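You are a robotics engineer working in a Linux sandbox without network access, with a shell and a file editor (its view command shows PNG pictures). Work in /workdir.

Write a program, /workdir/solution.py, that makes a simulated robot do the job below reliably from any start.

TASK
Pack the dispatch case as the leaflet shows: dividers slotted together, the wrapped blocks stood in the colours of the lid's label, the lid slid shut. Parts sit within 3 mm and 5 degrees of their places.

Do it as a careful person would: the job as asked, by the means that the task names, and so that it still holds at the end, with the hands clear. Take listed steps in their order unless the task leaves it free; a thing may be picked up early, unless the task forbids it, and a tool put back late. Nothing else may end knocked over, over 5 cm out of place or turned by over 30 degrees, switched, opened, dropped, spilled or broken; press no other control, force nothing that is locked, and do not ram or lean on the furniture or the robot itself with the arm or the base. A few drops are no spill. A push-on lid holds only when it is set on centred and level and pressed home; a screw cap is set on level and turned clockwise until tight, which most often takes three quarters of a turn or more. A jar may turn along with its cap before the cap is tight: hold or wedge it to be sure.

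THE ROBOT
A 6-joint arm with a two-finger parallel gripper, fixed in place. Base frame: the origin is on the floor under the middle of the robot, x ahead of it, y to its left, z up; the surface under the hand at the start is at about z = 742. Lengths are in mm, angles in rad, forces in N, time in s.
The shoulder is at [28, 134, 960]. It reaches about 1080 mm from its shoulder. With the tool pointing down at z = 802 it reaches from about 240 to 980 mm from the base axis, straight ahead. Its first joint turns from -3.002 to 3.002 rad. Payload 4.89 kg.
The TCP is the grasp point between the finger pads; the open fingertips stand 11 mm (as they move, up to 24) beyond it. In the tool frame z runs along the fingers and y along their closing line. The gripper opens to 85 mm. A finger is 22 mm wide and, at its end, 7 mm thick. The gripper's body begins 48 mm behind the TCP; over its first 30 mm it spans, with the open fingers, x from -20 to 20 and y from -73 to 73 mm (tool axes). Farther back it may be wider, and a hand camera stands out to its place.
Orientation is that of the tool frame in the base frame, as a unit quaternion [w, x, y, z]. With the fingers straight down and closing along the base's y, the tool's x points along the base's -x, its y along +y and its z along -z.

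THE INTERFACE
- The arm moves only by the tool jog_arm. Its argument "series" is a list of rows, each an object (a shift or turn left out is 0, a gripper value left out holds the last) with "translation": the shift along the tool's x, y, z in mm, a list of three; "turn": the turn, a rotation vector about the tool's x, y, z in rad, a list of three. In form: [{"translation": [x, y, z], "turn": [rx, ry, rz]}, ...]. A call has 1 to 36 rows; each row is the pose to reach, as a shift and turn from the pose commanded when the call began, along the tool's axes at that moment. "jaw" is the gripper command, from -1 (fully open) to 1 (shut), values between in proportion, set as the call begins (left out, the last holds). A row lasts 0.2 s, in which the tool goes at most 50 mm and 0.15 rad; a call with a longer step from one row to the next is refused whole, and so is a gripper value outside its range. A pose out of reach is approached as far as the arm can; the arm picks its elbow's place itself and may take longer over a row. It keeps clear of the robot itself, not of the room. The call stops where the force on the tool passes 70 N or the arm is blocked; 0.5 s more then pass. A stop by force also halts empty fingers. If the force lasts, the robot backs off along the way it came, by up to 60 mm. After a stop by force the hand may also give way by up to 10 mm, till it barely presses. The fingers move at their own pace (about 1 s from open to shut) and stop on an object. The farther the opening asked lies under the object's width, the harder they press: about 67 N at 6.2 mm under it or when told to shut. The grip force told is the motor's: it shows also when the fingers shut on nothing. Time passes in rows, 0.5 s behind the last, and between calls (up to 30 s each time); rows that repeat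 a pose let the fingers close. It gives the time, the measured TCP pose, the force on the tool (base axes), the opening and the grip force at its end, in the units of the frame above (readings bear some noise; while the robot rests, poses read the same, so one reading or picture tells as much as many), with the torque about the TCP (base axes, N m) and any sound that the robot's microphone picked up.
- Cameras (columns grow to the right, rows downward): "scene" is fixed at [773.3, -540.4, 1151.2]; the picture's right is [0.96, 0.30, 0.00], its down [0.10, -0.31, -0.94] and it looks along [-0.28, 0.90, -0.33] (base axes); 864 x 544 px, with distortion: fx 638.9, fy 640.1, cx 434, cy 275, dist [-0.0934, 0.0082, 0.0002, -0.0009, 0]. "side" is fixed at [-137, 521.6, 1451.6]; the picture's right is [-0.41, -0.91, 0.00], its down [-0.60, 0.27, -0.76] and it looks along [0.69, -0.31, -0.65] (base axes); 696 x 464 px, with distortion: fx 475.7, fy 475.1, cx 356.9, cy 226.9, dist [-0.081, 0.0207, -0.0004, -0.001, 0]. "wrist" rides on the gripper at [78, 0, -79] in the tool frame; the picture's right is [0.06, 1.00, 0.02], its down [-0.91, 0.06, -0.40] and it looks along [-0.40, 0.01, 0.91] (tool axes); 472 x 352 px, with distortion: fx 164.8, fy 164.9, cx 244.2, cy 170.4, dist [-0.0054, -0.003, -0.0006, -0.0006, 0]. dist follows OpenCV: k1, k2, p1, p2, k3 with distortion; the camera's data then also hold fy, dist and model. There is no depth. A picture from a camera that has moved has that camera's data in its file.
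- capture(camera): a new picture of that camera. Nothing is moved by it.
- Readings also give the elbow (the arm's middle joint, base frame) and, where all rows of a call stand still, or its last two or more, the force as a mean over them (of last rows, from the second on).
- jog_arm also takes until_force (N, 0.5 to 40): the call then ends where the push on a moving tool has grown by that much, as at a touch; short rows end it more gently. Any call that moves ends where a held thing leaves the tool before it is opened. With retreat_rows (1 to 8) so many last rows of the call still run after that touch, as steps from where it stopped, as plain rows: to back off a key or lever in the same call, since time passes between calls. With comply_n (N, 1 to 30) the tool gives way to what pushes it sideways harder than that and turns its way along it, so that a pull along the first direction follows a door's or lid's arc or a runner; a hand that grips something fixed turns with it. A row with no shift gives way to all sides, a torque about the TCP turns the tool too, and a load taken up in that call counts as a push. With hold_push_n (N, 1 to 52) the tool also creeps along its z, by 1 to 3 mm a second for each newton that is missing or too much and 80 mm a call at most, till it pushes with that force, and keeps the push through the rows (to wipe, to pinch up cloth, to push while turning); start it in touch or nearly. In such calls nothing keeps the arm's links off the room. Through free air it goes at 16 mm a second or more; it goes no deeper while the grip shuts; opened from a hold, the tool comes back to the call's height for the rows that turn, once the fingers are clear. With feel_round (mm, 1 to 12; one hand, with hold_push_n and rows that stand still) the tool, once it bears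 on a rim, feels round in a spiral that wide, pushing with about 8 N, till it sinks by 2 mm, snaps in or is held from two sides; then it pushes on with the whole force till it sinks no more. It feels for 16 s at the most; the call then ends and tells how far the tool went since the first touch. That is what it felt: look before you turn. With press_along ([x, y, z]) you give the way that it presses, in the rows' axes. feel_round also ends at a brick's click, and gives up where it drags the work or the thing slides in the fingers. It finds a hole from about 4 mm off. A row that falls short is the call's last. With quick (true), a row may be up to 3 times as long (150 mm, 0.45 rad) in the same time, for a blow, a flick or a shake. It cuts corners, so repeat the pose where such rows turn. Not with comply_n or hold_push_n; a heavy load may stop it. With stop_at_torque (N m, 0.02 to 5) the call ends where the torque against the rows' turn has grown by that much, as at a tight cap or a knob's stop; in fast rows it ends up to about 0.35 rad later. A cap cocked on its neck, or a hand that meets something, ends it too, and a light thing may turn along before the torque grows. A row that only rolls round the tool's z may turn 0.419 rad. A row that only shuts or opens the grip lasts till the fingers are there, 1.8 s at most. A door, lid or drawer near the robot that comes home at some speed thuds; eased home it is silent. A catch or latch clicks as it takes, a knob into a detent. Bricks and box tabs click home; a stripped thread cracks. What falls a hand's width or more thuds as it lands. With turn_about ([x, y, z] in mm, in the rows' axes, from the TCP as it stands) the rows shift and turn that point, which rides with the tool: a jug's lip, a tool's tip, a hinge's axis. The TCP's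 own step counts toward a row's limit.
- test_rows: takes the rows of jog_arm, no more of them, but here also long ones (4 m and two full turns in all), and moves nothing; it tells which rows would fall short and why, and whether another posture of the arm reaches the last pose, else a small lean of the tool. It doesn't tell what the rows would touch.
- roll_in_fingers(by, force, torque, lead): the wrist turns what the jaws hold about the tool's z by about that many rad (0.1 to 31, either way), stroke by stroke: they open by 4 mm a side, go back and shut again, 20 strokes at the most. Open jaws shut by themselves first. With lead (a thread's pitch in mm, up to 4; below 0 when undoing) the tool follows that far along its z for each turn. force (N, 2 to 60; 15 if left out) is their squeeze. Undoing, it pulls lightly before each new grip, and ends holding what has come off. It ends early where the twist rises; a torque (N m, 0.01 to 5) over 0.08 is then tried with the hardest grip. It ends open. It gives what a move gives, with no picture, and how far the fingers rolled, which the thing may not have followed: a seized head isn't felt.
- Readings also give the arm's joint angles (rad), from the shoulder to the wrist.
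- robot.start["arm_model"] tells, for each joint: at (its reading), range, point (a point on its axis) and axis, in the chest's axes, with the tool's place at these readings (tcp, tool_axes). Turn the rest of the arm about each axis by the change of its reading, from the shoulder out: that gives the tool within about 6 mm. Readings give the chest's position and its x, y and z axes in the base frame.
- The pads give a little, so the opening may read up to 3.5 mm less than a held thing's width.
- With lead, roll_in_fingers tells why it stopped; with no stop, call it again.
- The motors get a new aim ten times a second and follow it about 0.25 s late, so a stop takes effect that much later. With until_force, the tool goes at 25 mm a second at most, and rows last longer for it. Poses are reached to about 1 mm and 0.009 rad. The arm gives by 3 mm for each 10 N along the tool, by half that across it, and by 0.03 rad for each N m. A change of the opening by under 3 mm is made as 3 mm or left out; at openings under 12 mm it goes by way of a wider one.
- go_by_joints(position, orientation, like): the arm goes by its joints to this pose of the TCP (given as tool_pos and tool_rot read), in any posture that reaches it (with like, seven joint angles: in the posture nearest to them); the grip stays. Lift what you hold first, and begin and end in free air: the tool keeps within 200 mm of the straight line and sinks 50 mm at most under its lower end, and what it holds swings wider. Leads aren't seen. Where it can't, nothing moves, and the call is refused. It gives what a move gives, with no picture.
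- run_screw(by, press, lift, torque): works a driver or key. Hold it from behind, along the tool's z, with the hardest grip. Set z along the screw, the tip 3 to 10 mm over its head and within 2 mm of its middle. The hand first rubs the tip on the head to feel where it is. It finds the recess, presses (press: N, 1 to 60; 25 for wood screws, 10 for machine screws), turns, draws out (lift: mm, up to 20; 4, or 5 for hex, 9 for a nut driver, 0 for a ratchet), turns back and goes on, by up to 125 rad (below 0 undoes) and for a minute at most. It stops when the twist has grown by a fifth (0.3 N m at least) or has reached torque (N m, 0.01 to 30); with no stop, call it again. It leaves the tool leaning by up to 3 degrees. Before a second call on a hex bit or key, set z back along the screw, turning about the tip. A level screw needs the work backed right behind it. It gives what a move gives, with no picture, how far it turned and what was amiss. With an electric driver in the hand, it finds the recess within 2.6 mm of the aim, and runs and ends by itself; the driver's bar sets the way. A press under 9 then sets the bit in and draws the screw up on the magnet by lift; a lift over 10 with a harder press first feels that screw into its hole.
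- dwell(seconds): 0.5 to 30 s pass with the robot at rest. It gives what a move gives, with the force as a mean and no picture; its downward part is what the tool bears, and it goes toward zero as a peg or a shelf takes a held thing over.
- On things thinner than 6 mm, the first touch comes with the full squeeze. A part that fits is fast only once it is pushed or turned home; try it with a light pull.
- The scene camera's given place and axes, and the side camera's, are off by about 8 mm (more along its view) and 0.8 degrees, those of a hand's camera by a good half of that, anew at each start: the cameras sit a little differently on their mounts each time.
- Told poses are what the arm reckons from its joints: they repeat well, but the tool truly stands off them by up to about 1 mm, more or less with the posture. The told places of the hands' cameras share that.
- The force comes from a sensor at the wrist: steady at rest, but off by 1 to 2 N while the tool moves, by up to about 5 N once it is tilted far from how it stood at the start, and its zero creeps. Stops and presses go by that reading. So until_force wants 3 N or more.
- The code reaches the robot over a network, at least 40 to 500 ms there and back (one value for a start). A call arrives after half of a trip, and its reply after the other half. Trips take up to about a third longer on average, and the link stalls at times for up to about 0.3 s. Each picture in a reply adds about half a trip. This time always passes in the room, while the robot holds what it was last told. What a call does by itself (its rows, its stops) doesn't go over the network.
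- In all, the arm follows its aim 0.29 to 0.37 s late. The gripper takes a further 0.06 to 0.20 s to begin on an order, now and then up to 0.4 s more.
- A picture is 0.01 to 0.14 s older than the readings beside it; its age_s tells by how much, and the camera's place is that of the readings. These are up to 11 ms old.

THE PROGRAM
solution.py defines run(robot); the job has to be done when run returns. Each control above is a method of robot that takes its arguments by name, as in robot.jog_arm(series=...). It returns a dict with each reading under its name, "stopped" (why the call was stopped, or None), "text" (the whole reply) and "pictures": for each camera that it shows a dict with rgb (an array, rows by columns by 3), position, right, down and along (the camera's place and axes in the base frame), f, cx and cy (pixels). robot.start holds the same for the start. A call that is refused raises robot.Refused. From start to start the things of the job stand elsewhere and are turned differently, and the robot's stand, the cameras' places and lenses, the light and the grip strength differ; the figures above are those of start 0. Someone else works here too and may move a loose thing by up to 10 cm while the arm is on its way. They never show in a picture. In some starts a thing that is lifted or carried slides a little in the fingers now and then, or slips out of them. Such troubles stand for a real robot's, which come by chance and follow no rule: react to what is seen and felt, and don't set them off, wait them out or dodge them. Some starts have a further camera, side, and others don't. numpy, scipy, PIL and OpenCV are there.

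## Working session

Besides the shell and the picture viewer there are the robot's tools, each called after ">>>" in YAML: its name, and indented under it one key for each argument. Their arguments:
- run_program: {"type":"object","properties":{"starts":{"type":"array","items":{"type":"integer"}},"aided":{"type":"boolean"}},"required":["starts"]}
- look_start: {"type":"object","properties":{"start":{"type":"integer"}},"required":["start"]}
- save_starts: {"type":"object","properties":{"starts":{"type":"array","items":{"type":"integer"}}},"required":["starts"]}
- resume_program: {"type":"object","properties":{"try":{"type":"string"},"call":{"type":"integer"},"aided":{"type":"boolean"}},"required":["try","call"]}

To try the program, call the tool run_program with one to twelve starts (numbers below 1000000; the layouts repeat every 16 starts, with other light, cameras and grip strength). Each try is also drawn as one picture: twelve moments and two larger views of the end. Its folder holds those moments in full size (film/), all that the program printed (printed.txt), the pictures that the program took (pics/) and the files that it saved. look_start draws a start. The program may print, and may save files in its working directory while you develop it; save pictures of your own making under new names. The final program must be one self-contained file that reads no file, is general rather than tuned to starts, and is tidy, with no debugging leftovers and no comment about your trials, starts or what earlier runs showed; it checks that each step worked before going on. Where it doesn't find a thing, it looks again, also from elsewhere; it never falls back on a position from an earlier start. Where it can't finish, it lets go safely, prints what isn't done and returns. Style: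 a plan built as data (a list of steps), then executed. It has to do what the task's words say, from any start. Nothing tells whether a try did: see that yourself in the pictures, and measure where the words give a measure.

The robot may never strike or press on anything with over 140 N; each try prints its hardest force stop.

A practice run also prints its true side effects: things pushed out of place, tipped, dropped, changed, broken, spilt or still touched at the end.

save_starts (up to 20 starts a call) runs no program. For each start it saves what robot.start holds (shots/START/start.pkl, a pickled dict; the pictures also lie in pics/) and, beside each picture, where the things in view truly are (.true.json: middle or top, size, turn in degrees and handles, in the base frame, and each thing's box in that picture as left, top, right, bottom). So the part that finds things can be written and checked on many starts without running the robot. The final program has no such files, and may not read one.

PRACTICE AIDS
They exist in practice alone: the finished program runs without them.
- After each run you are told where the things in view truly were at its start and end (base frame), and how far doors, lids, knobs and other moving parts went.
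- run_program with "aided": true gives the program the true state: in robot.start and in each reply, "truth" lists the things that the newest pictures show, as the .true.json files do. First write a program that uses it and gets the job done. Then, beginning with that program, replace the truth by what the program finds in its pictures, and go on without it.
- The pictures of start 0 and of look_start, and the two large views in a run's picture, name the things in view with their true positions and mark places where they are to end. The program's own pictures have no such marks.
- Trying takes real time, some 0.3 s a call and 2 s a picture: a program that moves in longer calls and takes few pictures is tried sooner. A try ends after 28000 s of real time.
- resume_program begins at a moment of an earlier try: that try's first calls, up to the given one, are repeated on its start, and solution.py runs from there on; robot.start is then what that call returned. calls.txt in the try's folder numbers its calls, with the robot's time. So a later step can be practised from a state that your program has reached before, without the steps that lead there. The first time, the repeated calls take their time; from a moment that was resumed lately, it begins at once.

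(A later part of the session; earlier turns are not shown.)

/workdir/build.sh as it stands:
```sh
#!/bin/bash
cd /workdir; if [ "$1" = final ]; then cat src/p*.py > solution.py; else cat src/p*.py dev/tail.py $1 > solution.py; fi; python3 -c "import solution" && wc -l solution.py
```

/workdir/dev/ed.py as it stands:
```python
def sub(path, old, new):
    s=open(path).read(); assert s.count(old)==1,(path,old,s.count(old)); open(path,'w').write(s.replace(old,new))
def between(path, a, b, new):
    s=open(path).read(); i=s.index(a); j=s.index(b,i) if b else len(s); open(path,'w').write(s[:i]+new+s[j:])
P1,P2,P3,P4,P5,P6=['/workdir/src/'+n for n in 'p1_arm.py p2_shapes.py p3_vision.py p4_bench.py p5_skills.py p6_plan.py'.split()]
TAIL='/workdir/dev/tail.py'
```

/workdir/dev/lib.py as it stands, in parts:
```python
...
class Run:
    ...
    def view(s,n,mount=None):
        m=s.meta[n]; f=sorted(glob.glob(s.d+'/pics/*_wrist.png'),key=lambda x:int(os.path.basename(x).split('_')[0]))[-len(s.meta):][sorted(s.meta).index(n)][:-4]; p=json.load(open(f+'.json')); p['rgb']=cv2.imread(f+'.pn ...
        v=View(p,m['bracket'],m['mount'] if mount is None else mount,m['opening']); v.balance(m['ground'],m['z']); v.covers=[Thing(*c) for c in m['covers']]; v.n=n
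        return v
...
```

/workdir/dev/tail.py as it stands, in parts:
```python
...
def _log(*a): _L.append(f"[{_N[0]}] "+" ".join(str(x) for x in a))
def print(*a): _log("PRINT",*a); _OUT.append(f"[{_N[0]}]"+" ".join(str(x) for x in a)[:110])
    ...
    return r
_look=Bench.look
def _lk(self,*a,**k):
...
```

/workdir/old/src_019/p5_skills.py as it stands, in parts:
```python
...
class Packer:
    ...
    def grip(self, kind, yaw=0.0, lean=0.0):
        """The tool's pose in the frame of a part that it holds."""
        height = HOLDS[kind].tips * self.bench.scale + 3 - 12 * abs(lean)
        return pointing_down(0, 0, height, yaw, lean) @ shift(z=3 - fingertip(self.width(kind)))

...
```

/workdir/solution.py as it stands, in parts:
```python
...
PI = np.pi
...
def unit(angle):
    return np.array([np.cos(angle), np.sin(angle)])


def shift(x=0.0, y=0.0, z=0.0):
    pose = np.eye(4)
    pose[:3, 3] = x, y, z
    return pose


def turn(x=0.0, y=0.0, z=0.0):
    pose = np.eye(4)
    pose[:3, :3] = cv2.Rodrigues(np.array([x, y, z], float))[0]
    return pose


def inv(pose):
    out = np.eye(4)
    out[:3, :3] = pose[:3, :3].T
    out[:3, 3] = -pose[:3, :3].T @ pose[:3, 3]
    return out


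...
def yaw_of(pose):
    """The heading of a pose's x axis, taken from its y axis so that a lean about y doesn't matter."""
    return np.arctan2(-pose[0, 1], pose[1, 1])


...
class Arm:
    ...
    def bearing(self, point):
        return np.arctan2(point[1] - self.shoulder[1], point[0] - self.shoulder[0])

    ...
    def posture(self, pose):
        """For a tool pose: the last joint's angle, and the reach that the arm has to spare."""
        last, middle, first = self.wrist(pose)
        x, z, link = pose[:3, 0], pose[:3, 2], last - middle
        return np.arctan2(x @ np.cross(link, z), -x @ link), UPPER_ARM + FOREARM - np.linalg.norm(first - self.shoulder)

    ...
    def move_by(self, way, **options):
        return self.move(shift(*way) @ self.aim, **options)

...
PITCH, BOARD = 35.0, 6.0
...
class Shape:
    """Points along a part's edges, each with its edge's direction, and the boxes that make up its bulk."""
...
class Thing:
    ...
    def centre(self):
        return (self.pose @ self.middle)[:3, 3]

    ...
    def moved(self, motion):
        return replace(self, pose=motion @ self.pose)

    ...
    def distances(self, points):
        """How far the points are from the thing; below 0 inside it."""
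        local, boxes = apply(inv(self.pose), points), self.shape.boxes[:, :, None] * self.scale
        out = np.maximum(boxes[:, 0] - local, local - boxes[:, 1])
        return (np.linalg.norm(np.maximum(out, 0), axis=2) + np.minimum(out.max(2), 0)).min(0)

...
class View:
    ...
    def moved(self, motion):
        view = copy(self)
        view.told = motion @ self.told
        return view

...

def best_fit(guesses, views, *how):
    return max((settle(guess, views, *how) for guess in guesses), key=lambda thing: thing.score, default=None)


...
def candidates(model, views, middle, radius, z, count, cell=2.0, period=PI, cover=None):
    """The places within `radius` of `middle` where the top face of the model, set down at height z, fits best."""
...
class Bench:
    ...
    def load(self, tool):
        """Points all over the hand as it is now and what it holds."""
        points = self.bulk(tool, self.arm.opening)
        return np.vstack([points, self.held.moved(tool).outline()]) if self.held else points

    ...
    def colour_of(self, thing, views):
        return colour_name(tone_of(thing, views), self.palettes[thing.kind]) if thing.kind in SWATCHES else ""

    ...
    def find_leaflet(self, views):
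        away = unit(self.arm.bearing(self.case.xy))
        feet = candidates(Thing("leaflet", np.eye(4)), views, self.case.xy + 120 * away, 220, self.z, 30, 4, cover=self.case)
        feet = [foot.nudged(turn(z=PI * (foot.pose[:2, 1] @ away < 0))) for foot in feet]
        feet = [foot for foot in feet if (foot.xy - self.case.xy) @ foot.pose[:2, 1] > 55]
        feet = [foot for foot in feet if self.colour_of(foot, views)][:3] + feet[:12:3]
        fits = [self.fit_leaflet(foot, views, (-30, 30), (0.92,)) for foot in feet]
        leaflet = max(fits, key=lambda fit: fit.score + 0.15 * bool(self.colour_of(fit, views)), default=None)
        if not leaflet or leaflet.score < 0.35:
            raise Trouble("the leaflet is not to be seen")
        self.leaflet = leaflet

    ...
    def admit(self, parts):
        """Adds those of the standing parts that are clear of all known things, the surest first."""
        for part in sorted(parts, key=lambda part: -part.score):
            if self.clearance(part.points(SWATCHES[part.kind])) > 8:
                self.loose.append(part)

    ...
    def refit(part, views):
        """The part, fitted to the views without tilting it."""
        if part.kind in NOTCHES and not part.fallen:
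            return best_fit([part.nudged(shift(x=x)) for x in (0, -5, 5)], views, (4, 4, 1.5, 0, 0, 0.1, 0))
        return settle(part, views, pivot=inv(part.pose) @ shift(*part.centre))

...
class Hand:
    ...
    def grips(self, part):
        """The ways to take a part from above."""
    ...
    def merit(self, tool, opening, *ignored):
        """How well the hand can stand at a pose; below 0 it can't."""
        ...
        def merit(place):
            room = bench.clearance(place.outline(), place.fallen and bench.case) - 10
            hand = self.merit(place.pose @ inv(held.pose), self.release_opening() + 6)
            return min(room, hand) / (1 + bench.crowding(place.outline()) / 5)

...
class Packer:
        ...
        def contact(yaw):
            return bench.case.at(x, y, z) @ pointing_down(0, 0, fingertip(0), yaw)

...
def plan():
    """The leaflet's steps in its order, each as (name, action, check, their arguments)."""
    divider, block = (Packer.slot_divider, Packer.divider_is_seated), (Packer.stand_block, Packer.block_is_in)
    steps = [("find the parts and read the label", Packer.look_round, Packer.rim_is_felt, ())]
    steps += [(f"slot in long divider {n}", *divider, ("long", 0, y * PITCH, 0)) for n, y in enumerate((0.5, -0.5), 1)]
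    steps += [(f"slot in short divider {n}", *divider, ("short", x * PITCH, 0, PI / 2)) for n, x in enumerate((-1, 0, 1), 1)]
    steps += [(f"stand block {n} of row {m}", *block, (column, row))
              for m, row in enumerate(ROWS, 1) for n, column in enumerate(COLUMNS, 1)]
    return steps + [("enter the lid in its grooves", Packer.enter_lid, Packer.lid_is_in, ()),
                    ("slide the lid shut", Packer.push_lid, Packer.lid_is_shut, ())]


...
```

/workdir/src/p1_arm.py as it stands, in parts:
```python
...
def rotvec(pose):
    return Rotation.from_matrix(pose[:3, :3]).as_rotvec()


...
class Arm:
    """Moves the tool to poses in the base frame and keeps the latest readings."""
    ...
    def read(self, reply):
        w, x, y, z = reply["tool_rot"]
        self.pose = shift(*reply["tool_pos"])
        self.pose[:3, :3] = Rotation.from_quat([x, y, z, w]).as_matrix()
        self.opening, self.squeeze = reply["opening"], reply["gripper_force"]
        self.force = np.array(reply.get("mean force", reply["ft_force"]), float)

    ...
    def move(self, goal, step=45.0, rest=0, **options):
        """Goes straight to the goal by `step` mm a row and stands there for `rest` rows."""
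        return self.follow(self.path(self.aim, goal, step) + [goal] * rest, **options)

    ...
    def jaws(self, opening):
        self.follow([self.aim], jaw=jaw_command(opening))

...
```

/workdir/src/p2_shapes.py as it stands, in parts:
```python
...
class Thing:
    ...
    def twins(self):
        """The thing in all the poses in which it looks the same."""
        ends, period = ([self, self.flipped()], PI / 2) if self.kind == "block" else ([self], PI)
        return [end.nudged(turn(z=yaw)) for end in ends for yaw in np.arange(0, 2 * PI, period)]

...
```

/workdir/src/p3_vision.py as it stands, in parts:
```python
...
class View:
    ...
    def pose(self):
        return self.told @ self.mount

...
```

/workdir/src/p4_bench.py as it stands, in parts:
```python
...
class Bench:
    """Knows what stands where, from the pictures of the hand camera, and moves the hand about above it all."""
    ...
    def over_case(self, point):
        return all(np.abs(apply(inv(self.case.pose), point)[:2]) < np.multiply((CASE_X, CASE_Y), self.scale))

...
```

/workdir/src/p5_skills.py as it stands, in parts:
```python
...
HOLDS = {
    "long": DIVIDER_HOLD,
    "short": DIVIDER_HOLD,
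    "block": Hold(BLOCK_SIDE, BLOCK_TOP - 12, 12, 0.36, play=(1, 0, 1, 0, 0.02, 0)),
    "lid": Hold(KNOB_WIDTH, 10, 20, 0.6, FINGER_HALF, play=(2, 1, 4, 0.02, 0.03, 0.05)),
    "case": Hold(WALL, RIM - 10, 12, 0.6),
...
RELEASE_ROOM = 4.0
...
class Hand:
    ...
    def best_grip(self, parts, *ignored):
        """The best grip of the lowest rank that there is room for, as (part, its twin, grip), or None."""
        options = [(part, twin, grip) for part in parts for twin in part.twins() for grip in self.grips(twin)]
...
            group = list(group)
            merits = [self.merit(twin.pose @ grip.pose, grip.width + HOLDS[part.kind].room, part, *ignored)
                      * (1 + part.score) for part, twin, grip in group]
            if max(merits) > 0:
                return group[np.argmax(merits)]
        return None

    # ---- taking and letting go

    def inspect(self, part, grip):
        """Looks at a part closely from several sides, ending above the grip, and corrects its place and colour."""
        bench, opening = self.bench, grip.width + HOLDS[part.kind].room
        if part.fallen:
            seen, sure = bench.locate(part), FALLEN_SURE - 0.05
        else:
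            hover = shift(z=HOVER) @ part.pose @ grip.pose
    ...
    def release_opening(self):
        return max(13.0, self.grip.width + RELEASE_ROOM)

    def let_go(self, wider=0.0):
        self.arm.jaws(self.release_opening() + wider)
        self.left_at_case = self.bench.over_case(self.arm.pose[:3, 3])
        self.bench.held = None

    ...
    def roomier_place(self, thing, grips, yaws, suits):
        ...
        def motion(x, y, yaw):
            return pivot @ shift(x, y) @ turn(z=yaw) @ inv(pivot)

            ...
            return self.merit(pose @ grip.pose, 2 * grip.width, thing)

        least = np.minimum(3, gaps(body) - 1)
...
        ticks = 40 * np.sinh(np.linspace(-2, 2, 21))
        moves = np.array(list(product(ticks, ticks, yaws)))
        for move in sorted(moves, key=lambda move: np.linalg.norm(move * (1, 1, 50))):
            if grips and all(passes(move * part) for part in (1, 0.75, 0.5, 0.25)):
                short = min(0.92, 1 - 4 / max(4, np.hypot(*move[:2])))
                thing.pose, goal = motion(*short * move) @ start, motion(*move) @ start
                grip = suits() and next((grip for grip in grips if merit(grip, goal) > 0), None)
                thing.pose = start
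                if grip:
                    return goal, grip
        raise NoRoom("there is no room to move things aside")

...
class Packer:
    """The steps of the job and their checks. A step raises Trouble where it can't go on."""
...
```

```bash
cd /workdir/dev && python3 - <<'E'
from ed import *
import re
sub(P5,"""short = min(0.92, 1 - 4 / max(4, np.hypot(*move[:2])))
                thing.pose, goal = motion(*short * move) @ start, motion(*move) @ start""","thing.pose, goal = motion(*0.9 * move) @ start, motion(*move) @ start")
for P in (P4,P5):
    s=open(P).read()
    out=[l for l in s.split('\n') if not re.match(r'\s*(_log|print)\(',l)]
    print([l.strip()[:50] for l in s.split('\n') if re.match(r'\s*(_log|print)\(',l)])
    open(P,'w').write('\n'.join(out))
E
cd .. && ./build.sh final && python3 dev/lint.py; awk 'length>120{print FILENAME": "FNR": "length": "$0}' src/*.py
```

```text
['_log("tone", tone_of(part, views))']
['_log("seen", part.kind, (inv(part.pose) @ seen.pos', '_log("error", error[:3, 3], rotvec(error) * 1000)', 'print("wiggle", along, across, twist, round(arm.fo', 'print(kind, "proud", round(proud, 1))', '_log("block in", round(seen.score, 2), round(off, ', 'print("lid", (inv(self.lid_at(0).pose) @ seen.pose']
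1841 solution.py
unused {'divider_shape', 'fallen_divider_shape'}
unused methods set()
unknown set()
long lines [856]
src/p2_shapes.py: 98: 121:     return Shape([(face[k - 1], face[k]) for face in faces for k in range(len(face))], [((-x, -y, 0), (x, y, top))], top)
src/p3_vision.py: 19: 125:     boxes = [((20, 100), (-25, 25), (-115, -70)), ((-62, -30), (-25, 25), (-120, -73)), ((-45, 45), (-45, 45), (-300, -120))]
src/p3_vision.py: 32: 122:     """A picture of the hand camera. `bracket` is its told pose on the tool; `mount`, shared by all views, corrects it."""
src/p4_bench.py: 47: 121:         things = [thing for thing in [self.case, self.leaflet, self.rack] + self.loose if thing and thing not in ignored]
src/p4_bench.py: 105: 127:         return self.arm.posture(tool)[1] > 3 and not (self.leaflet and self.leaflet.distances(self.load(tool)[::5]).min() < 20)
src/p4_bench.py: 179: 125:         feet = candidates(Thing("leaflet", np.eye(4)), views, self.case.xy + 120 * away, 220, self.z, 30, 4, cover=self.case)
src/p4_bench.py: 216: 123:         level = self.refit(flat.moved(shift(*part.centre[:2], self.z) @ turn(z=yaw_of(part.pose @ inv(flat.pose)))), views)
src/p4_bench.py: 229: 121:             parts = (replace(part, colour=self.colour_of(part, views)) for part in sorted(parts, key=lambda p: -p.score))
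src/p5_skills.py: 121: 121:             aside = max((hover @ turn(z=roll) for roll in (PI / 2, -PI / 2)), key=lambda tool: self.merit(tool, opening))
src/p5_skills.py: 262: 125:         grips = sorted((grip for grip in grips if merit(grip, start) > 0), key=lambda grip: (grip.rank, -merit(grip, start)))
src/p5_skills.py: 297: 121:             arm.move_by((goal - part.pose)[:3, 3], step=2, rest=1, hold_push_n=6, press_along=(-contact[2, :3]).tolist())
src/p5_skills.py: 380: 121:         """Holds the shut fingers over a point of the case. Returns the pose in which they would touch it, and a view."""
src/p6_plan.py: 13: 125:     steps += [(f"slot in short divider {n}", *divider, ("short", x * PITCH, 0, PI / 2)) for n, x in enumerate((-1, 0, 1), 1)]
```

```bash
cd /workdir/dev && python3 - <<'E'
from ed import *
sub(P2,'''    return Shape([(face[k - 1], face[k]) for face in faces for k in range(len(face))], [((-x, -y, 0), (x, y, top))], top)''',
'''    edges = [(face[k - 1], face[k]) for face in faces for k in range(len(face))]
    return Shape(edges, [((-x, -y, 0), (x, y, top))], top)''')
sub(P3,'''(-120, -73)), ((-45, 45)''','''(-120, -73)),
             ((-45, 45)''')
sub(P3,"A picture of the hand camera. `bracket` is its told pose on the tool; `mount`, shared by all views, corrects it.","A hand camera picture. `bracket` is the camera's told pose on the tool; the shared `mount` corrects it.")
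sub(P4,'''        things = [thing for thing in [self.case, self.leaflet, self.rack] + self.loose if thing and thing not in ignored]
''','''        known = [self.case, self.leaflet, self.rack] + self.loose
        things = [thing for thing in known if thing and thing not in ignored]
''')
sub(P4,'''        return self.arm.posture(tool)[1] > 3 and not (self.leaflet and self.leaflet.distances(self.load(tool)[::5]).min() < 20)
''','''        grazes = self.leaflet and self.leaflet.distances(self.load(tool)[::5]).min() < 20
        return self.arm.posture(tool)[1] > 3 and not grazes
''')
sub(P4,'''        away = unit(self.arm.bearing(self.case.xy))
        feet = candidates(Thing("leaflet", np.eye(4)), views,''','''        model, away = Thing("leaflet", np.eye(4)), unit(self.arm.bearing(self.case.xy))
        feet = candidates(model, views,''')
sub(P4,'''        level = self.refit(flat.moved(shift(*part.centre[:2], self.z) @ turn(z=yaw_of(part.pose @ inv(flat.pose)))), views)
''','''        yaw = yaw_of(part.pose @ inv(flat.pose))
        level = self.refit(flat.moved(shift(*part.centre[:2], self.z) @ turn(z=yaw)), views)
''')
sub(P4,'''            parts = (replace(part, colour=self.colour_of(part, views)) for part in sorted(parts, key=lambda p: -p.score))
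''','''            parts = (replace(part, colour=self.colour_of(part, views)) for part in surest_first(parts))
''')
sub(P4,"for part in sorted(parts, key=lambda part: -part.score):","for part in surest_first(parts):")
sub(P3,'''def best_fit(guesses''','''def surest_first(things):
    return sorted(things, key=lambda thing: -thing.score)


def best_fit(guesses''')
sub(P5,'''            aside = max((hover @ turn(z=roll) for roll in (PI / 2, -PI / 2)), key=lambda tool: self.merit(tool, opening))
''','''            aside = max(hover @ turn(z=PI / 2), hover @ turn(z=-PI / 2), key=lambda tool: self.merit(tool, opening))
''')
sub(P5,'''        grips = sorted((grip for grip in grips if merit(grip, start) > 0), key=lambda grip: (grip.rank, -merit(grip, start)))
''','''        grips = [grip for grip in grips if merit(grip, start) > 0]
        grips.sort(key=lambda grip: (grip.rank, -merit(grip, start)))
''')
sub(P5,'''            arm.move_by((goal - part.pose)[:3, 3], step=2, rest=1, hold_push_n=6, press_along=(-contact[2, :3]).tolist())
''','''            down = (-contact[2, :3]).tolist()
            arm.move_by((goal - part.pose)[:3, 3], step=2, rest=1, hold_push_n=6, press_along=down)
''')
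sub(P5,"Holds the shut fingers over a point of the case. Returns the pose in which they would touch it, and a view.","Holds the shut fingers over a point of the case. Returns the pose in which they touch it, and a view.")
between(P6,'''    steps += [(f"slot in long''','''    steps += [(f"stand block''','''    steps += [(f"slot in long divider {n}", *divider, ("long", 0, y * PITCH, 0))
              for n, y in enumerate((0.5, -0.5), 1)]
    steps += [(f"slot in short divider {n}", *divider, ("short", x * PITCH, 0, PI / 2))
              for n, x in enumerate((-1, 0, 1), 1)]
''')
E
cd .. && ./build.sh final && python3 dev/lint.py; awk 'length>120{print FILENAME": "FNR": "length": "$0}' src/*.py; grep -n "print\|open(\|truth\|_log" solution.py; rm -rf old/src_032; cp -r src old/src_032
```

```text
1854 solution.py
unused {'fallen_divider_shape', 'divider_shape'}
unused methods set()
unknown set()
long lines []
1841:            print(f"{name}: the check failed")
1843:            print(f"{name}: {trouble}")
1852:            print("Not done:", "; ".join(name for name, *_ in steps[index:]))
1854:    print("The case is packed and shut.")
```

>>> run_program:
  starts: [2000,2017,2034,2051,2068,2085,2102,2119]
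  aided: false

```text
start 2000: the program ran to its end; ended at 1171 s after 652 calls; force stops 0; side effects: none; picture: runs/032_start2000/film.png
truly, at the start (base frame, mm): dispatch case middle [572.0, 422.0, 782.0], turned -37.0 degrees; long divider middle [365.0, 520.0, 762.0], turned -42.0 degrees; long divider middle [388.0, 545.0, 762.0], turned -42.0 degrees; short divider middle [310.0, 445.0, 758.0], turned -49.0 degrees; short divider middle [342.0, 495.0, 762.0], turned -42.0 degrees; short divider middle [411.0, 570.0, 762.0], turned -42.0 degrees; copper wrapped block middle [674.0, 86.0, 770.0], turned -166.0 degrees; silver wrapped block middle [723.0, 54.0, 770.0], turned -166.0 degrees; dark wrapped block middle [822.0, 149.0, 770.0], turned -7.0 degrees; silver wrapped block middle [692.0, 265.0, 770.0], turned 47.0 degrees; dark wrapped block middle [748.0, 178.0, 770.0], turned 139.0 degrees; copper wrapped block middle [538.0, 307.0, 770.0], turned 16.0 degrees; copper wrapped block middle [580.0, 80.0, 770.0], turned 61.0 degrees; dark wrapped block middle [671.0, 359.0, 770.0], turned -68.0 degrees; silver wrapped block middle [652.0, 26.0, 770.0], turned 34.0 degrees; dark wrapped block middle [735.0, 313.0, 770.0], turned 126.0 degrees
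truly, at the end (base frame, mm): dispatch case middle [570.0, 424.0, 782.0], turned -37.0 degrees; long divider middle [580.0, 437.0, 766.0], turned -37.0 degrees; long divider middle [560.0, 410.0, 766.0], turned -37.0 degrees; short divider middle [569.0, 423.0, 766.0], turned -127.0 degrees; short divider middle [543.0, 444.0, 766.0], turned 53.0 degrees; short divider middle [597.0, 404.0, 766.0], turned 53.0 degrees; copper wrapped block middle [583.0, 413.0, 778.0], turned -37.0 degrees; silver wrapped block middle [577.0, 461.0, 778.0], turned -127.0 degrees; dark wrapped block middle [536.0, 406.0, 778.0], turned -37.0 degrees; silver wrapped block middle [631.0, 420.0, 778.0], turned 53.0 degrees; dark wrapped block middle [611.0, 393.0, 778.0], turned 143.0 degrees; copper wrapped block middle [556.0, 434.0, 778.0], turned 53.0 degrees; copper wrapped block middle [590.0, 366.0, 778.0], turned 53.0 degrees; dark wrapped block middle [604.0, 440.0, 778.0], turned -37.0 degrees; silver wrapped block middle [509.0, 428.0, 778.0], turned 53.0 degrees; dark wrapped block middle [529.0, 454.0, 778.0], turned 53.0 degrees
The case is packed and shut.

start 2017: the program ran to its end; ended at 1172 s after 660 calls; force stops 0; side effects: none; picture: runs/032_start2017/film.png
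truly, at the start (base frame, mm): dispatch case middle [163.0, 667.0, 788.0], turned -173.0 degrees; long divider middle [-17.0, 620.0, 769.0], turned 4.0 degrees; long divider middle [-19.0, 654.0, 769.0], turned 4.0 degrees; short divider middle [-11.0, 520.0, 769.0], turned 4.0 degrees; short divider middle [-13.0, 554.0, 769.0], turned 4.0 degrees; short divider middle [-15.0, 587.0, 769.0], turned 4.0 degrees; copper wrapped block middle [336.0, 582.0, 777.0], turned 85.0 degrees; silver wrapped block middle [357.0, 644.0, 777.0], turned 128.0 degrees; dark wrapped block middle [473.0, 654.0, 777.0], turned -111.0 degrees; silver wrapped block middle [372.0, 542.0, 777.0], turned 120.0 degrees; dark wrapped block middle [426.0, 467.0, 777.0], turned 127.0 degrees; copper wrapped block middle [313.0, 656.0, 777.0], turned -95.0 degrees; copper wrapped block middle [473.0, 442.0, 777.0], turned -63.0 degrees; dark wrapped block middle [401.0, 733.0, 777.0], turned -9.0 degrees; silver wrapped block middle [551.0, 692.0, 777.0], turned -89.0 degrees; dark wrapped block middle [565.0, 516.0, 777.0], turned 105.0 degrees
truly, at the end (base frame, mm): dispatch case middle [167.0, 668.0, 788.0], turned -173.0 degrees; long divider middle [169.0, 651.0, 773.0], turned 7.0 degrees; long divider middle [165.0, 685.0, 773.0], turned 7.0 degrees; short divider middle [133.0, 664.0, 773.0], turned 97.0 degrees; short divider middle [200.0, 673.0, 773.0], turned 97.0 degrees; short divider middle [166.0, 669.0, 773.0], turned 97.0 degrees; copper wrapped block middle [183.0, 670.0, 785.0], turned 97.0 degrees; silver wrapped block middle [188.0, 637.0, 785.0], turned -172.0 degrees; dark wrapped block middle [217.0, 674.0, 785.0], turned 7.0 degrees; silver wrapped block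 middle [212.0, 708.0, 785.0], turned -172.0 degrees; dark wrapped block middle [178.0, 704.0, 785.0], turned -82.0 degrees; copper wrapped block middle [150.0, 666.0, 785.0], turned -83.0 degrees; copper wrapped block middle [114.0, 695.0, 785.0], turned 97.0 degrees; dark wrapped block middle [116.0, 662.0, 785.0], turned -83.0 degrees; silver wrapped block middle [121.0, 629.0, 785.0], turned -83.0 degrees; dark wrapped block middle [155.0, 632.0, 785.0], turned -172.0 degrees
The case is packed and shut.

start 2034: the program ran to its end; ended at 1110 s after 692 calls; force stops 0; side effects: none; picture: runs/032_start2034/film.png
truly, at the start (base frame, mm): dispatch case middle [303.0, 761.0, 777.0], turned -12.0 degrees; long divider middle [16.0, 650.0, 757.0], turned -3.0 degrees; long divider middle [24.0, 788.0, 757.0], turned -3.0 degrees; short divider middle [22.0, 753.0, 757.0], turned -3.0 degrees; short divider middle [18.0, 684.0, 757.0], turned -3.0 degrees; short divider middle [20.0, 719.0, 757.0], turned -3.0 degrees; copper wrapped block middle [476.0, 528.0, 766.0], turned 137.0 degrees; silver wrapped block middle [540.0, 850.0, 766.0], turned 120.0 degrees; dark wrapped block middle [513.0, 641.0, 766.0], turned 127.0 degrees; silver wrapped block middle [381.0, 597.0, 766.0], turned -112.0 degrees; dark wrapped block middle [593.0, 613.0, 766.0], turned -23.0 degrees; copper wrapped block middle [413.0, 538.0, 766.0], turned 93.0 degrees; copper wrapped block middle [143.0, 733.0, 766.0], turned -158.0 degrees; dark wrapped block middle [405.0, 663.0, 766.0], turned 145.0 degrees; silver wrapped block middle [546.0, 745.0, 766.0], turned -114.0 degrees; dark wrapped block middle [372.0, 524.0, 766.0], turned -172.0 degrees
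truly, at the end (base frame, mm): dispatch case middle [301.0, 760.0, 777.0], turned -13.0 degrees; long divider middle [297.0, 744.0, 761.0], turned -13.0 degrees; long divider middle [306.0, 777.0, 761.0], turned -13.0 degrees; short divider middle [302.0, 761.0, 761.0], turned 77.0 degrees; short divider middle [268.0, 769.0, 761.0], turned 77.0 degrees; short divider middle [335.0, 753.0, 761.0], turned 77.0 degrees; copper wrapped block middle [284.0, 764.0, 773.0], turned 168.0 degrees; silver wrapped block middle [311.0, 723.0, 773.0], turned 167.0 degrees; dark wrapped block middle [353.0, 749.0, 773.0], turned 75.0 degrees; silver wrapped block middle [243.0, 739.0, 773.0], turned -11.0 degrees; dark wrapped block middle [250.0, 772.0, 773.0], turned -103.0 degrees; copper wrapped block middle [318.0, 756.0, 773.0], turned 168.0 degrees; copper wrapped block middle [258.0, 808.0, 773.0], turned 167.0 degrees; dark wrapped block middle [326.0, 791.0, 773.0], turned 167.0 degrees; silver wrapped block middle [360.0, 784.0, 773.0], turned -102.0 degrees; dark wrapped block middle [277.0, 731.0, 773.0], turned -102.0 degrees
The case is packed and shut.

start 2051: the program ran to its end; ended at 1236 s after 775 calls; force stops 0; side effects: none; picture: runs/032_start2051/film.png
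truly, at the start (base frame, mm): dispatch case middle [339.0, 756.0, 788.0], turned 22.0 degrees; long divider middle [135.0, 749.0, 767.0], turned -4.0 degrees; long divider middle [128.0, 642.0, 767.0], turned -4.0 degrees; short divider middle [137.0, 785.0, 767.0], turned -4.0 degrees; short divider middle [123.0, 679.0, 767.0], turned -4.0 degrees; short divider middle [133.0, 713.0, 767.0], turned -4.0 degrees; copper wrapped block middle [722.0, 542.0, 776.0], turned 81.0 degrees; silver wrapped block middle [481.0, 841.0, 776.0], turned -128.0 degrees; dark wrapped block middle [461.0, 544.0, 776.0], turned 86.0 degrees; silver wrapped block middle [521.0, 611.0, 776.0], turned 176.0 degrees; dark wrapped block middle [645.0, 631.0, 776.0], turned -26.0 degrees; copper wrapped block middle [597.0, 663.0, 776.0], turned 153.0 degrees; copper wrapped block middle [603.0, 517.0, 776.0], turned -172.0 degrees; dark wrapped block middle [741.0, 744.0, 776.0], turned 139.0 degrees; silver wrapped block middle [594.0, 593.0, 776.0], turned 53.0 degrees; dark wrapped block middle [579.0, 754.0, 776.0], turned -160.0 degrees
truly, at the end (base frame, mm): dispatch case middle [338.0, 756.0, 788.0], turned 22.0 degrees; long divider middle [345.0, 739.0, 771.0], turned 22.0 degrees; long divider middle [332.0, 773.0, 771.0], turned 21.0 degrees; short divider middle [372.0, 770.0, 771.0], turned 112.0 degrees; short divider middle [305.0, 742.0, 771.0], turned 111.0 degrees; short divider middle [337.0, 756.0, 771.0], turned 112.0 degrees; copper wrapped block middle [321.0, 749.0, 784.0], turned 111.0 degrees; silver wrapped block middle [368.0, 730.0, 784.0], turned -69.0 degrees; dark wrapped block middle [288.0, 735.0, 784.0], turned 111.0 degrees; silver wrapped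 block middle [373.0, 810.0, 784.0], turned -158.0 degrees; dark wrapped block middle [342.0, 796.0, 784.0], turned 21.0 degrees; copper wrapped block middle [276.0, 769.0, 784.0], turned 112.0 degrees; copper wrapped block middle [355.0, 762.0, 784.0], turned 111.0 degrees; dark wrapped block middle [334.0, 716.0, 784.0], turned -158.0 degrees; silver wrapped block middle [309.0, 782.0, 784.0], turned 111.0 degrees; dark wrapped block middle [389.0, 776.0, 784.0], turned -159.0 degrees
The case is packed and shut.

start 2068: the program ran to its end; ended at 1681 s after 873 calls; force stops 0; side effects: none; picture: runs/032_start2068/film.png
truly, at the start (base frame, mm): dispatch case middle [239.0, 636.0, 786.0], turned 176.0 degrees; long divider middle [31.0, 610.0, 766.0], turned 177.0 degrees; long divider middle [35.0, 680.0, 766.0], turned -3.0 degrees; short divider middle [28.0, 540.0, 766.0], turned -3.0 degrees; short divider middle [30.0, 575.0, 766.0], turned -3.0 degrees; short divider middle [33.0, 645.0, 766.0], turned 177.0 degrees; copper wrapped block middle [582.0, 522.0, 774.0], turned 69.0 degrees; silver wrapped block middle [488.0, 615.0, 774.0], turned -58.0 degrees; dark wrapped block middle [367.0, 693.0, 774.0], turned 150.0 degrees; silver wrapped block middle [334.0, 549.0, 774.0], turned 159.0 degrees; dark wrapped block middle [514.0, 665.0, 774.0], turned -107.0 degrees; copper wrapped block middle [473.0, 408.0, 774.0], turned 71.0 degrees; copper wrapped block middle [450.0, 696.0, 774.0], turned 75.0 degrees; dark wrapped block middle [503.0, 486.0, 774.0], turned 75.0 degrees; silver wrapped block middle [530.0, 733.0, 774.0], turned 89.0 degrees; dark wrapped block middle [604.0, 572.0, 774.0], turned -173.0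 degrees
truly, at the end (base frame, mm): dispatch case middle [241.0, 636.0, 786.0], turned 177.0 degrees; long divider middle [240.0, 618.0, 769.0], turned 177.0 degrees; long divider middle [242.0, 654.0, 769.0], turned -3.0 degrees; short divider middle [241.0, 636.0, 769.0], turned 87.0 degrees; short divider middle [276.0, 634.0, 769.0], turned 87.0 degrees; short divider middle [207.0, 638.0, 769.0], turned -93.0 degrees; copper wrapped block middle [290.0, 597.0, 782.0], turned 85.0 degrees; silver wrapped block middle [257.0, 600.0, 782.0], turned -3.0 degrees; dark wrapped block middle [293.0, 632.0, 782.0], turned 86.0 degrees; silver wrapped block middle [295.0, 667.0, 782.0], turned -93.0 degrees; dark wrapped block middle [187.0, 639.0, 782.0], turned 177.0 degrees; copper wrapped block middle [223.0, 636.0, 782.0], turned 87.0 degrees; copper wrapped block middle [190.0, 672.0, 782.0], turned -3.0 degrees; dark wrapped block middle [221.0, 600.0, 782.0], turned 88.0 degrees; silver wrapped block middle [186.0, 602.0, 782.0], turned 87.0 degrees; dark wrapped block middle [260.0, 670.0, 782.0], turned -93.0 degrees
stand block 3 of row 2: the block doesn't go in
stand block 3 of row 2: the part is not where it was
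stand block 4 of row 3: no such part is to be seen
The case is packed and shut.

start 2085: the program ran to its end; ended at 1437 s after 808 calls; force stops 0; side effects: none; picture: runs/032_start2085/film.png
truly, at the start (base frame, mm): dispatch case middle [315.0, 716.0, 783.0], turned 18.0 degrees; long divider middle [134.0, 733.0, 763.0], turned -3.0 degrees; long divider middle [136.0, 767.0, 763.0], turned -3.0 degrees; short divider middle [116.0, 611.0, 759.0], turned -2.0 degrees; short divider middle [131.0, 666.0, 763.0], turned -3.0 degrees; short divider middle [133.0, 699.0, 763.0], turned -3.0 degrees; copper wrapped block middle [637.0, 787.0, 771.0], turned -96.0 degrees; silver wrapped block middle [737.0, 660.0, 771.0], turned 72.0 degrees; dark wrapped block middle [723.0, 499.0, 771.0], turned -80.0 degrees; silver wrapped block middle [494.0, 670.0, 771.0], turned 143.0 degrees; dark wrapped block middle [588.0, 578.0, 771.0], turned -171.0 degrees; copper wrapped block middle [429.0, 762.0, 771.0], turned -94.0 degrees; copper wrapped block middle [577.0, 658.0, 771.0], turned -126.0 degrees; dark wrapped block middle [708.0, 731.0, 771.0], turned -10.0 degrees; silver wrapped block middle [688.0, 628.0, 771.0], turned 178.0 degrees; dark wrapped block middle [560.0, 742.0, 771.0], turned -61.0 degrees
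truly, at the end (base frame, mm): dispatch case middle [315.0, 716.0, 783.0], turned 18.0 degrees; long divider middle [310.0, 733.0, 767.0], turned 18.0 degrees; long divider middle [320.0, 700.0, 767.0], turned 18.0 degrees; short divider middle [347.0, 727.0, 767.0], turned -72.0 degrees; short divider middle [282.0, 705.0, 767.0], turned 107.0 degrees; short divider middle [315.0, 716.0, 767.0], turned 108.0 degrees; copper wrapped block middle [332.0, 722.0, 779.0], turned -161.0 degrees; silver wrapped block middle [342.0, 690.0, 779.0], turned 108.0 degrees; dark wrapped block middle [363.0, 732.0, 779.0], turned -162.0 degrees; silver wrapped block middle [288.0, 745.0, 779.0], turned -162.0 degrees; dark wrapped block middle [267.0, 700.0, 779.0], turned 108.0 degrees; copper wrapped block middle [256.0, 734.0, 779.0], turned -72.0 degrees; copper wrapped block middle [300.0, 711.0, 779.0], turned -163.0 degrees; dark wrapped block middle [310.0, 680.0, 779.0], turned 18.0 degrees; silver wrapped block middle [353.0, 765.0, 779.0], turned -73.0 degrees; dark wrapped block middle [320.0, 754.0, 779.0], turned 19.0 degrees
slot in long divider 2: the part has slipped out of the fingers
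The case is packed and shut.

start 2102: the program ran to its end; ended at 1511 s after 769 calls; force stops 0; side effects: none; picture: runs/032_start2102/film.png
truly, at the start (base frame, mm): dispatch case middle [277.0, 640.0, 787.0], turned 101.0 degrees; long divider middle [0.0, 510.0, 767.0], turned 1.0 degrees; long divider middle [-1.0, 578.0, 767.0], turned -179.0 degrees; short divider middle [-2.0, 612.0, 767.0], turned 1.0 degrees; short divider middle [-1.0, 544.0, 767.0], turned 1.0 degrees; short divider middle [-2.0, 646.0, 767.0], turned -179.0 degrees; copper wrapped block middle [501.0, 424.0, 775.0], turned 103.0 degrees; silver wrapped block middle [156.0, 555.0, 775.0], turned 23.0 degrees; dark wrapped block middle [576.0, 600.0, 775.0], turned 39.0 degrees; silver wrapped block middle [549.0, 723.0, 775.0], turned -103.0 degrees; dark wrapped block middle [425.0, 399.0, 775.0], turned -25.0 degrees; copper wrapped block middle [353.0, 526.0, 775.0], turned 116.0 degrees; copper wrapped block middle [437.0, 485.0, 775.0], turned 142.0 degrees; dark wrapped block middle [512.0, 490.0, 775.0], turned -128.0 degrees; silver wrapped block middle [84.0, 608.0, 775.0], turned 138.0 degrees; dark wrapped block middle [455.0, 573.0, 775.0], turned 159.0 degrees
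truly, at the end (base frame, mm): dispatch case middle [303.0, 638.0, 787.0], turned 75.0 degrees; long divider middle [320.0, 634.0, 771.0], turned 75.0 degrees; long divider middle [287.0, 642.0, 771.0], turned -105.0 degrees; short divider middle [312.0, 671.0, 771.0], turned -14.0 degrees; short divider middle [295.0, 605.0, 771.0], turned -14.0 degrees; short divider middle [303.0, 638.0, 771.0], turned 166.0 degrees; copper wrapped block middle [348.0, 679.0, 783.0], turned -14.0 degrees; silver wrapped block middle [324.0, 580.0, 783.0], turned -15.0 degrees; dark wrapped block middle [274.0, 662.0, 783.0], turned -14.0 degrees; silver wrapped block middle [266.0, 630.0, 783.0], turned 165.0 degrees; dark wrapped block middle [332.0, 613.0, 783.0], turned -104.0 degrees; copper wrapped block middle [298.0, 621.0, 783.0], turned 165.0 degrees; copper wrapped block middle [258.0, 597.0, 783.0], turned 165.0 degrees; dark wrapped block middle [315.0, 687.0, 783.0], turned -104.0 degrees; silver wrapped block middle [340.0, 646.0, 783.0], turned 76.0 degrees; dark wrapped block middle [290.0, 588.0, 783.0], turned 166.0 degrees
slot in long divider 2: the part has slipped out of the fingers
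enter the lid in its grooves: the hand met something
The case is packed and shut.

start 2119: the program ran to its end; ended at 1171 s after 396 calls; force stops 0; side effects: case short is still touched; case short is still touched; picture: runs/032_start2119/film.png
truly, at the start (base frame, mm): dispatch case middle [605.0, 406.0, 772.0], turned -66.0 degrees; long divider middle [395.0, 568.0, 753.0], turned -41.0 degrees; long divider middle [418.0, 594.0, 753.0], turned -41.0 degrees; short divider middle [328.0, 491.0, 753.0], turned -41.0 degrees; short divider middle [351.0, 517.0, 753.0], turned -41.0 degrees; short divider middle [373.0, 542.0, 753.0], turned -41.0 degrees; copper wrapped block middle [652.0, 150.0, 761.0], turned -62.0 degrees; silver wrapped block middle [571.0, 170.0, 761.0], turned -66.0 degrees; dark wrapped block middle [787.0, 198.0, 761.0], turned -45.0 degrees; silver wrapped block middle [614.0, 195.0, 761.0], turned -33.0 degrees; dark wrapped block middle [670.0, 263.0, 761.0], turned 139.0 degrees; copper wrapped block middle [700.0, 19.0, 761.0], turned 120.0 degrees; copper wrapped block middle [703.0, 191.0, 761.0], turned -35.0 degrees; dark wrapped block middle [762.0, 154.0, 761.0], turned -66.0 degrees; silver wrapped block middle [397.0, 391.0, 761.0], turned 106.0 degrees; dark wrapped block middle [923.0, 262.0, 761.0], turned 8.0 degrees
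truly, at the end (base frame, mm): dispatch case middle [614.0, 404.0, 772.0], turned -68.0 degrees; long divider middle [630.0, 411.0, 756.0], turned 112.0 degrees; long divider middle [598.0, 398.0, 756.0], turned 112.0 degrees; short divider middle [359.0, 574.0, 881.0], turned 139.0 degrees; short divider middle [348.0, 559.0, 883.0], turned 139.0 degrees; short divider middle [373.0, 542.0, 753.0], turned -41.0 degrees; copper wrapped block middle [652.0, 150.0, 761.0], turned -62.0 degrees; silver wrapped block middle [571.0, 170.0, 761.0], turned -66.0 degrees; dark wrapped block middle [787.0, 198.0, 761.0], turned -45.0 degrees; silver wrapped block middle [614.0, 195.0, 761.0], turned -33.0 degrees; dark wrapped block middle [670.0, 263.0, 761.0], turned 139.0 degrees; copper wrapped block middle [700.0, 19.0, 761.0], turned 120.0 degrees; copper wrapped block middle [703.0, 191.0, 761.0], turned -35.0 degrees; dark wrapped block middle [762.0, 154.0, 761.0], turned -66.0 degrees; silver wrapped block middle [397.0, 391.0, 761.0], turned 106.0 degrees; dark wrapped block middle [923.0, 262.0, 761.0], turned 8.0 degrees
slot in short divider 1: the arm was stopped on its way
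slot in short divider 1: the fingers didn't close on the part
slot in short divider 1: the case is not where it was
slot in short divider 1: the case is not where it was
slot in short divider 1: no such part is to be seen
slot in short divider 1: the part is not where it was
slot in short divider 1: no such part is to be seen
slot in short divider 1: the part is not where it was
Not done: slot in short divider 1; slot in short divider 2; slot in short divider 3; stand block 1 of row 1; stand block 2 of row 1; stand block 3 of row 1; stand block 4 of row 1; stand block 1 of row 2; stand block 2 of row 2; stand block 3 of row 2; stand block 4 of row 2; stand block 1 of row 3; stand block 2 of row 3; stand block 3 of row 3; stand block 4 of row 3; enter the lid in its grooves; slide the lid shut
```

```bash
cd /workdir && ls runs/032_start2119 runs/032_start2119/pics | head -20; sed -n 78,200p runs/032_start2119/calls.txt | cut -c1-150 | awk 'NR<=6'; ls runs/032_start2119/pics | grep png | tr '\n' ' ' | sed 's/_wrist.png//g' | cut -c1-1500
```

```text
runs/032_start2119:
calls.txt
film
film.png
pics
printed.txt
solution.py

runs/032_start2119/pics:
000_scene.json
000_scene.png
000_side.json
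000_side.png
000_wrist.json
000_wrist.png
002_wrist.json
002_wrist.png
005_wrist.json
005_wrist.png
007_wrist.json
78 192.5 s capture
79 193.6 s jog_arm
80 198.2 s jog_arm
81 200.0 s jog_arm
82 204.2 s jog_arm
83 204.3 s capture
000_scene.png 000_side.png 000 002 005 007 010 012 015 018 021 023 026 028 031 033 036 038 041 044 050 053 061 063 072 078 081 088 090 098 104 107 117 119 121 123 125 128 130 132 134 137 139 141 143 147 149 151 153 156 158 160 162 165 174 176 178 180 182 184 186 189 191 194 197 199 201 203 205 207 210 212 214 216 220 222 224 226 228 230 233 235 237 239 243 245 247 249 251 253 255 257 259 262 264 266 268 272 274 276 278 282 284 286 288 290 292 294 297 300 302 304 306 309 311 313 315 318 320 322 324 326 328 330 333 336 338 340 342 344 346 348 350 353 356 358 360 362 364 366 368 370 372 375 377 379 381 384 386 388 390 394 396 398 400 404 406 408 410 413 415 417 419 421 424 426 428 431 433 435 437 439 441 443 
```

View /workdir/runs/032_start2119/film.png

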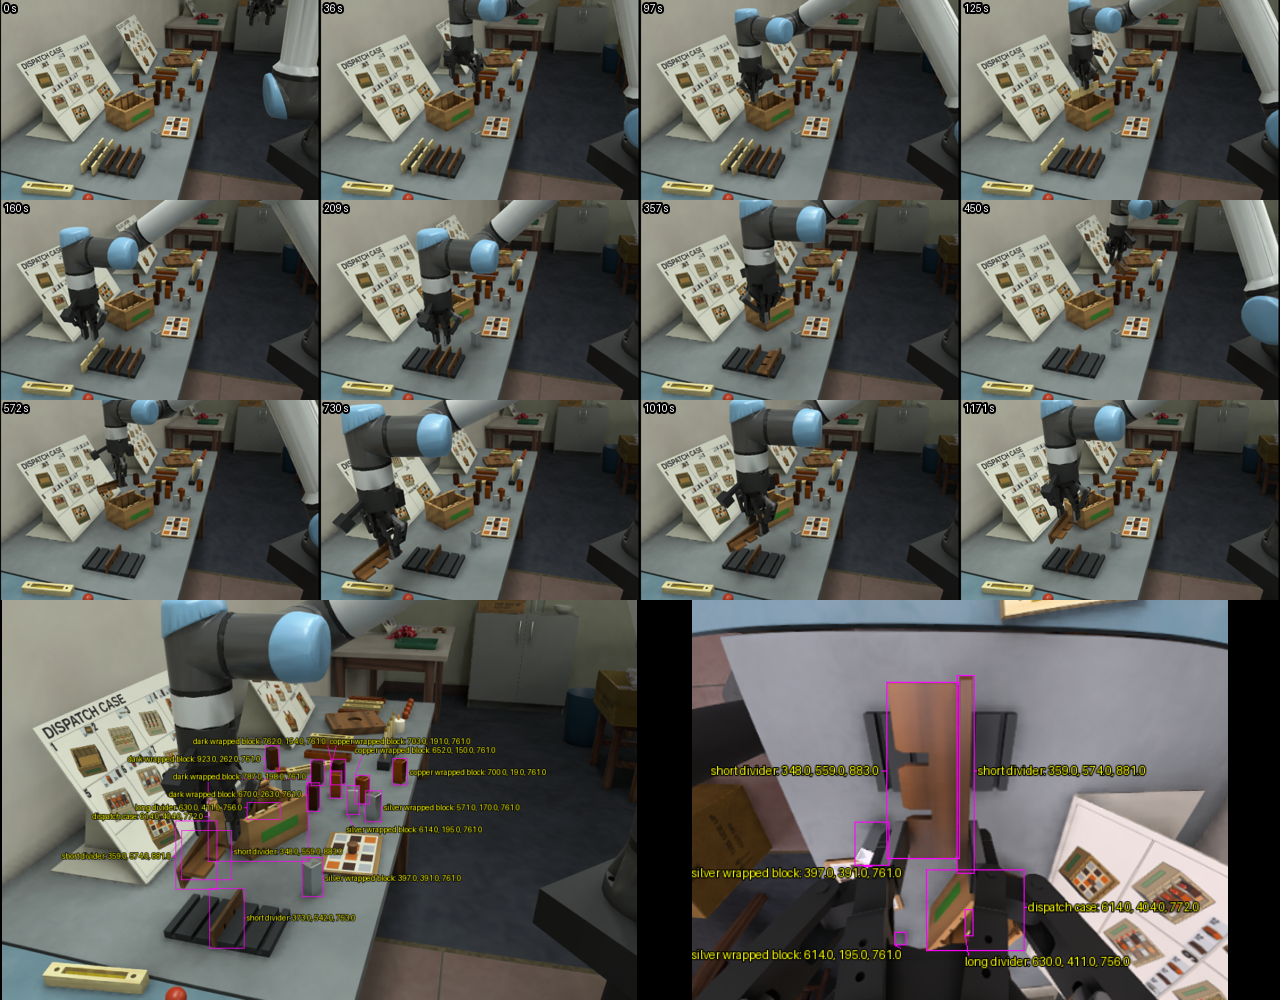

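```bash
cd /workdir/dev && python3 - <<'E'
from ed import *
between(P5,'''        options = [(part, twin, grip) for part in parts''','''    # ---- taking and letting go''','''        def merit(part, twin, grip):
            tool, openings = twin.pose @ grip.pose, (grip.width + HOLDS[part.kind].room, grip.width)
            return min(self.merit(tool, opening, part, *ignored) for opening in openings) * (1 + part.score)

        options = [(part, twin, grip) for part in parts for twin in part.twins() for grip in self.grips(twin)]
        for _, group in groupby(sorted(options, key=lambda option: option[2].rank), lambda option: option[2].rank):
            best = max(group, key=lambda option: merit(*option))
            if merit(*best) > 0:
                return best
        return None

''')
sub(P5,'''        self.arm.jaws(self.release_opening() + wider)
        self.left_at_case = self.bench.over_case(self.arm.pose[:3, 3])
''','''        """Opens the jaws a little, and further if they still press on something."""
        arm = self.arm
        arm.jaws(self.release_opening() + wider)
        if arm.squeeze > 2:
            arm.jaws(arm.opening + 2 * RELEASE_ROOM)
        self.left_at_case = self.bench.over_case(arm.pose[:3, 3])
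''')
sub(TAIL,"_look=Bench.look","""_feel=Packer.feel
def _fl(self,*a):
    r=_feel(self,*a); _log('PRINT','proud',round(r,1)); return r
Packer.feel=_fl
_gap=Packer.lid_gap
def _gp(self):
    r=_gap(self); _log('PRINT','lid',round(r,1)); return r
Packer.lid_gap=_gp
_cor=Arm.correct
def _co(self,e,**k):
    _log('error',e[:3,3],rotvec(e)*1000); return _cor(self,e,**k)
Arm.correct=_co
_look=Bench.look""")
E
cd .. && grep -h "let_go" runs/02[4-9]*/log.txt runs/03[01]*/log.txt | sed -E 's/.*op ([0-9.]+) ([0-9.]+).*/\2/' | sort -n | tail -4; ./build.sh
```

```text
0.7
0.7
0.9
1.0
1957 solution.py
```

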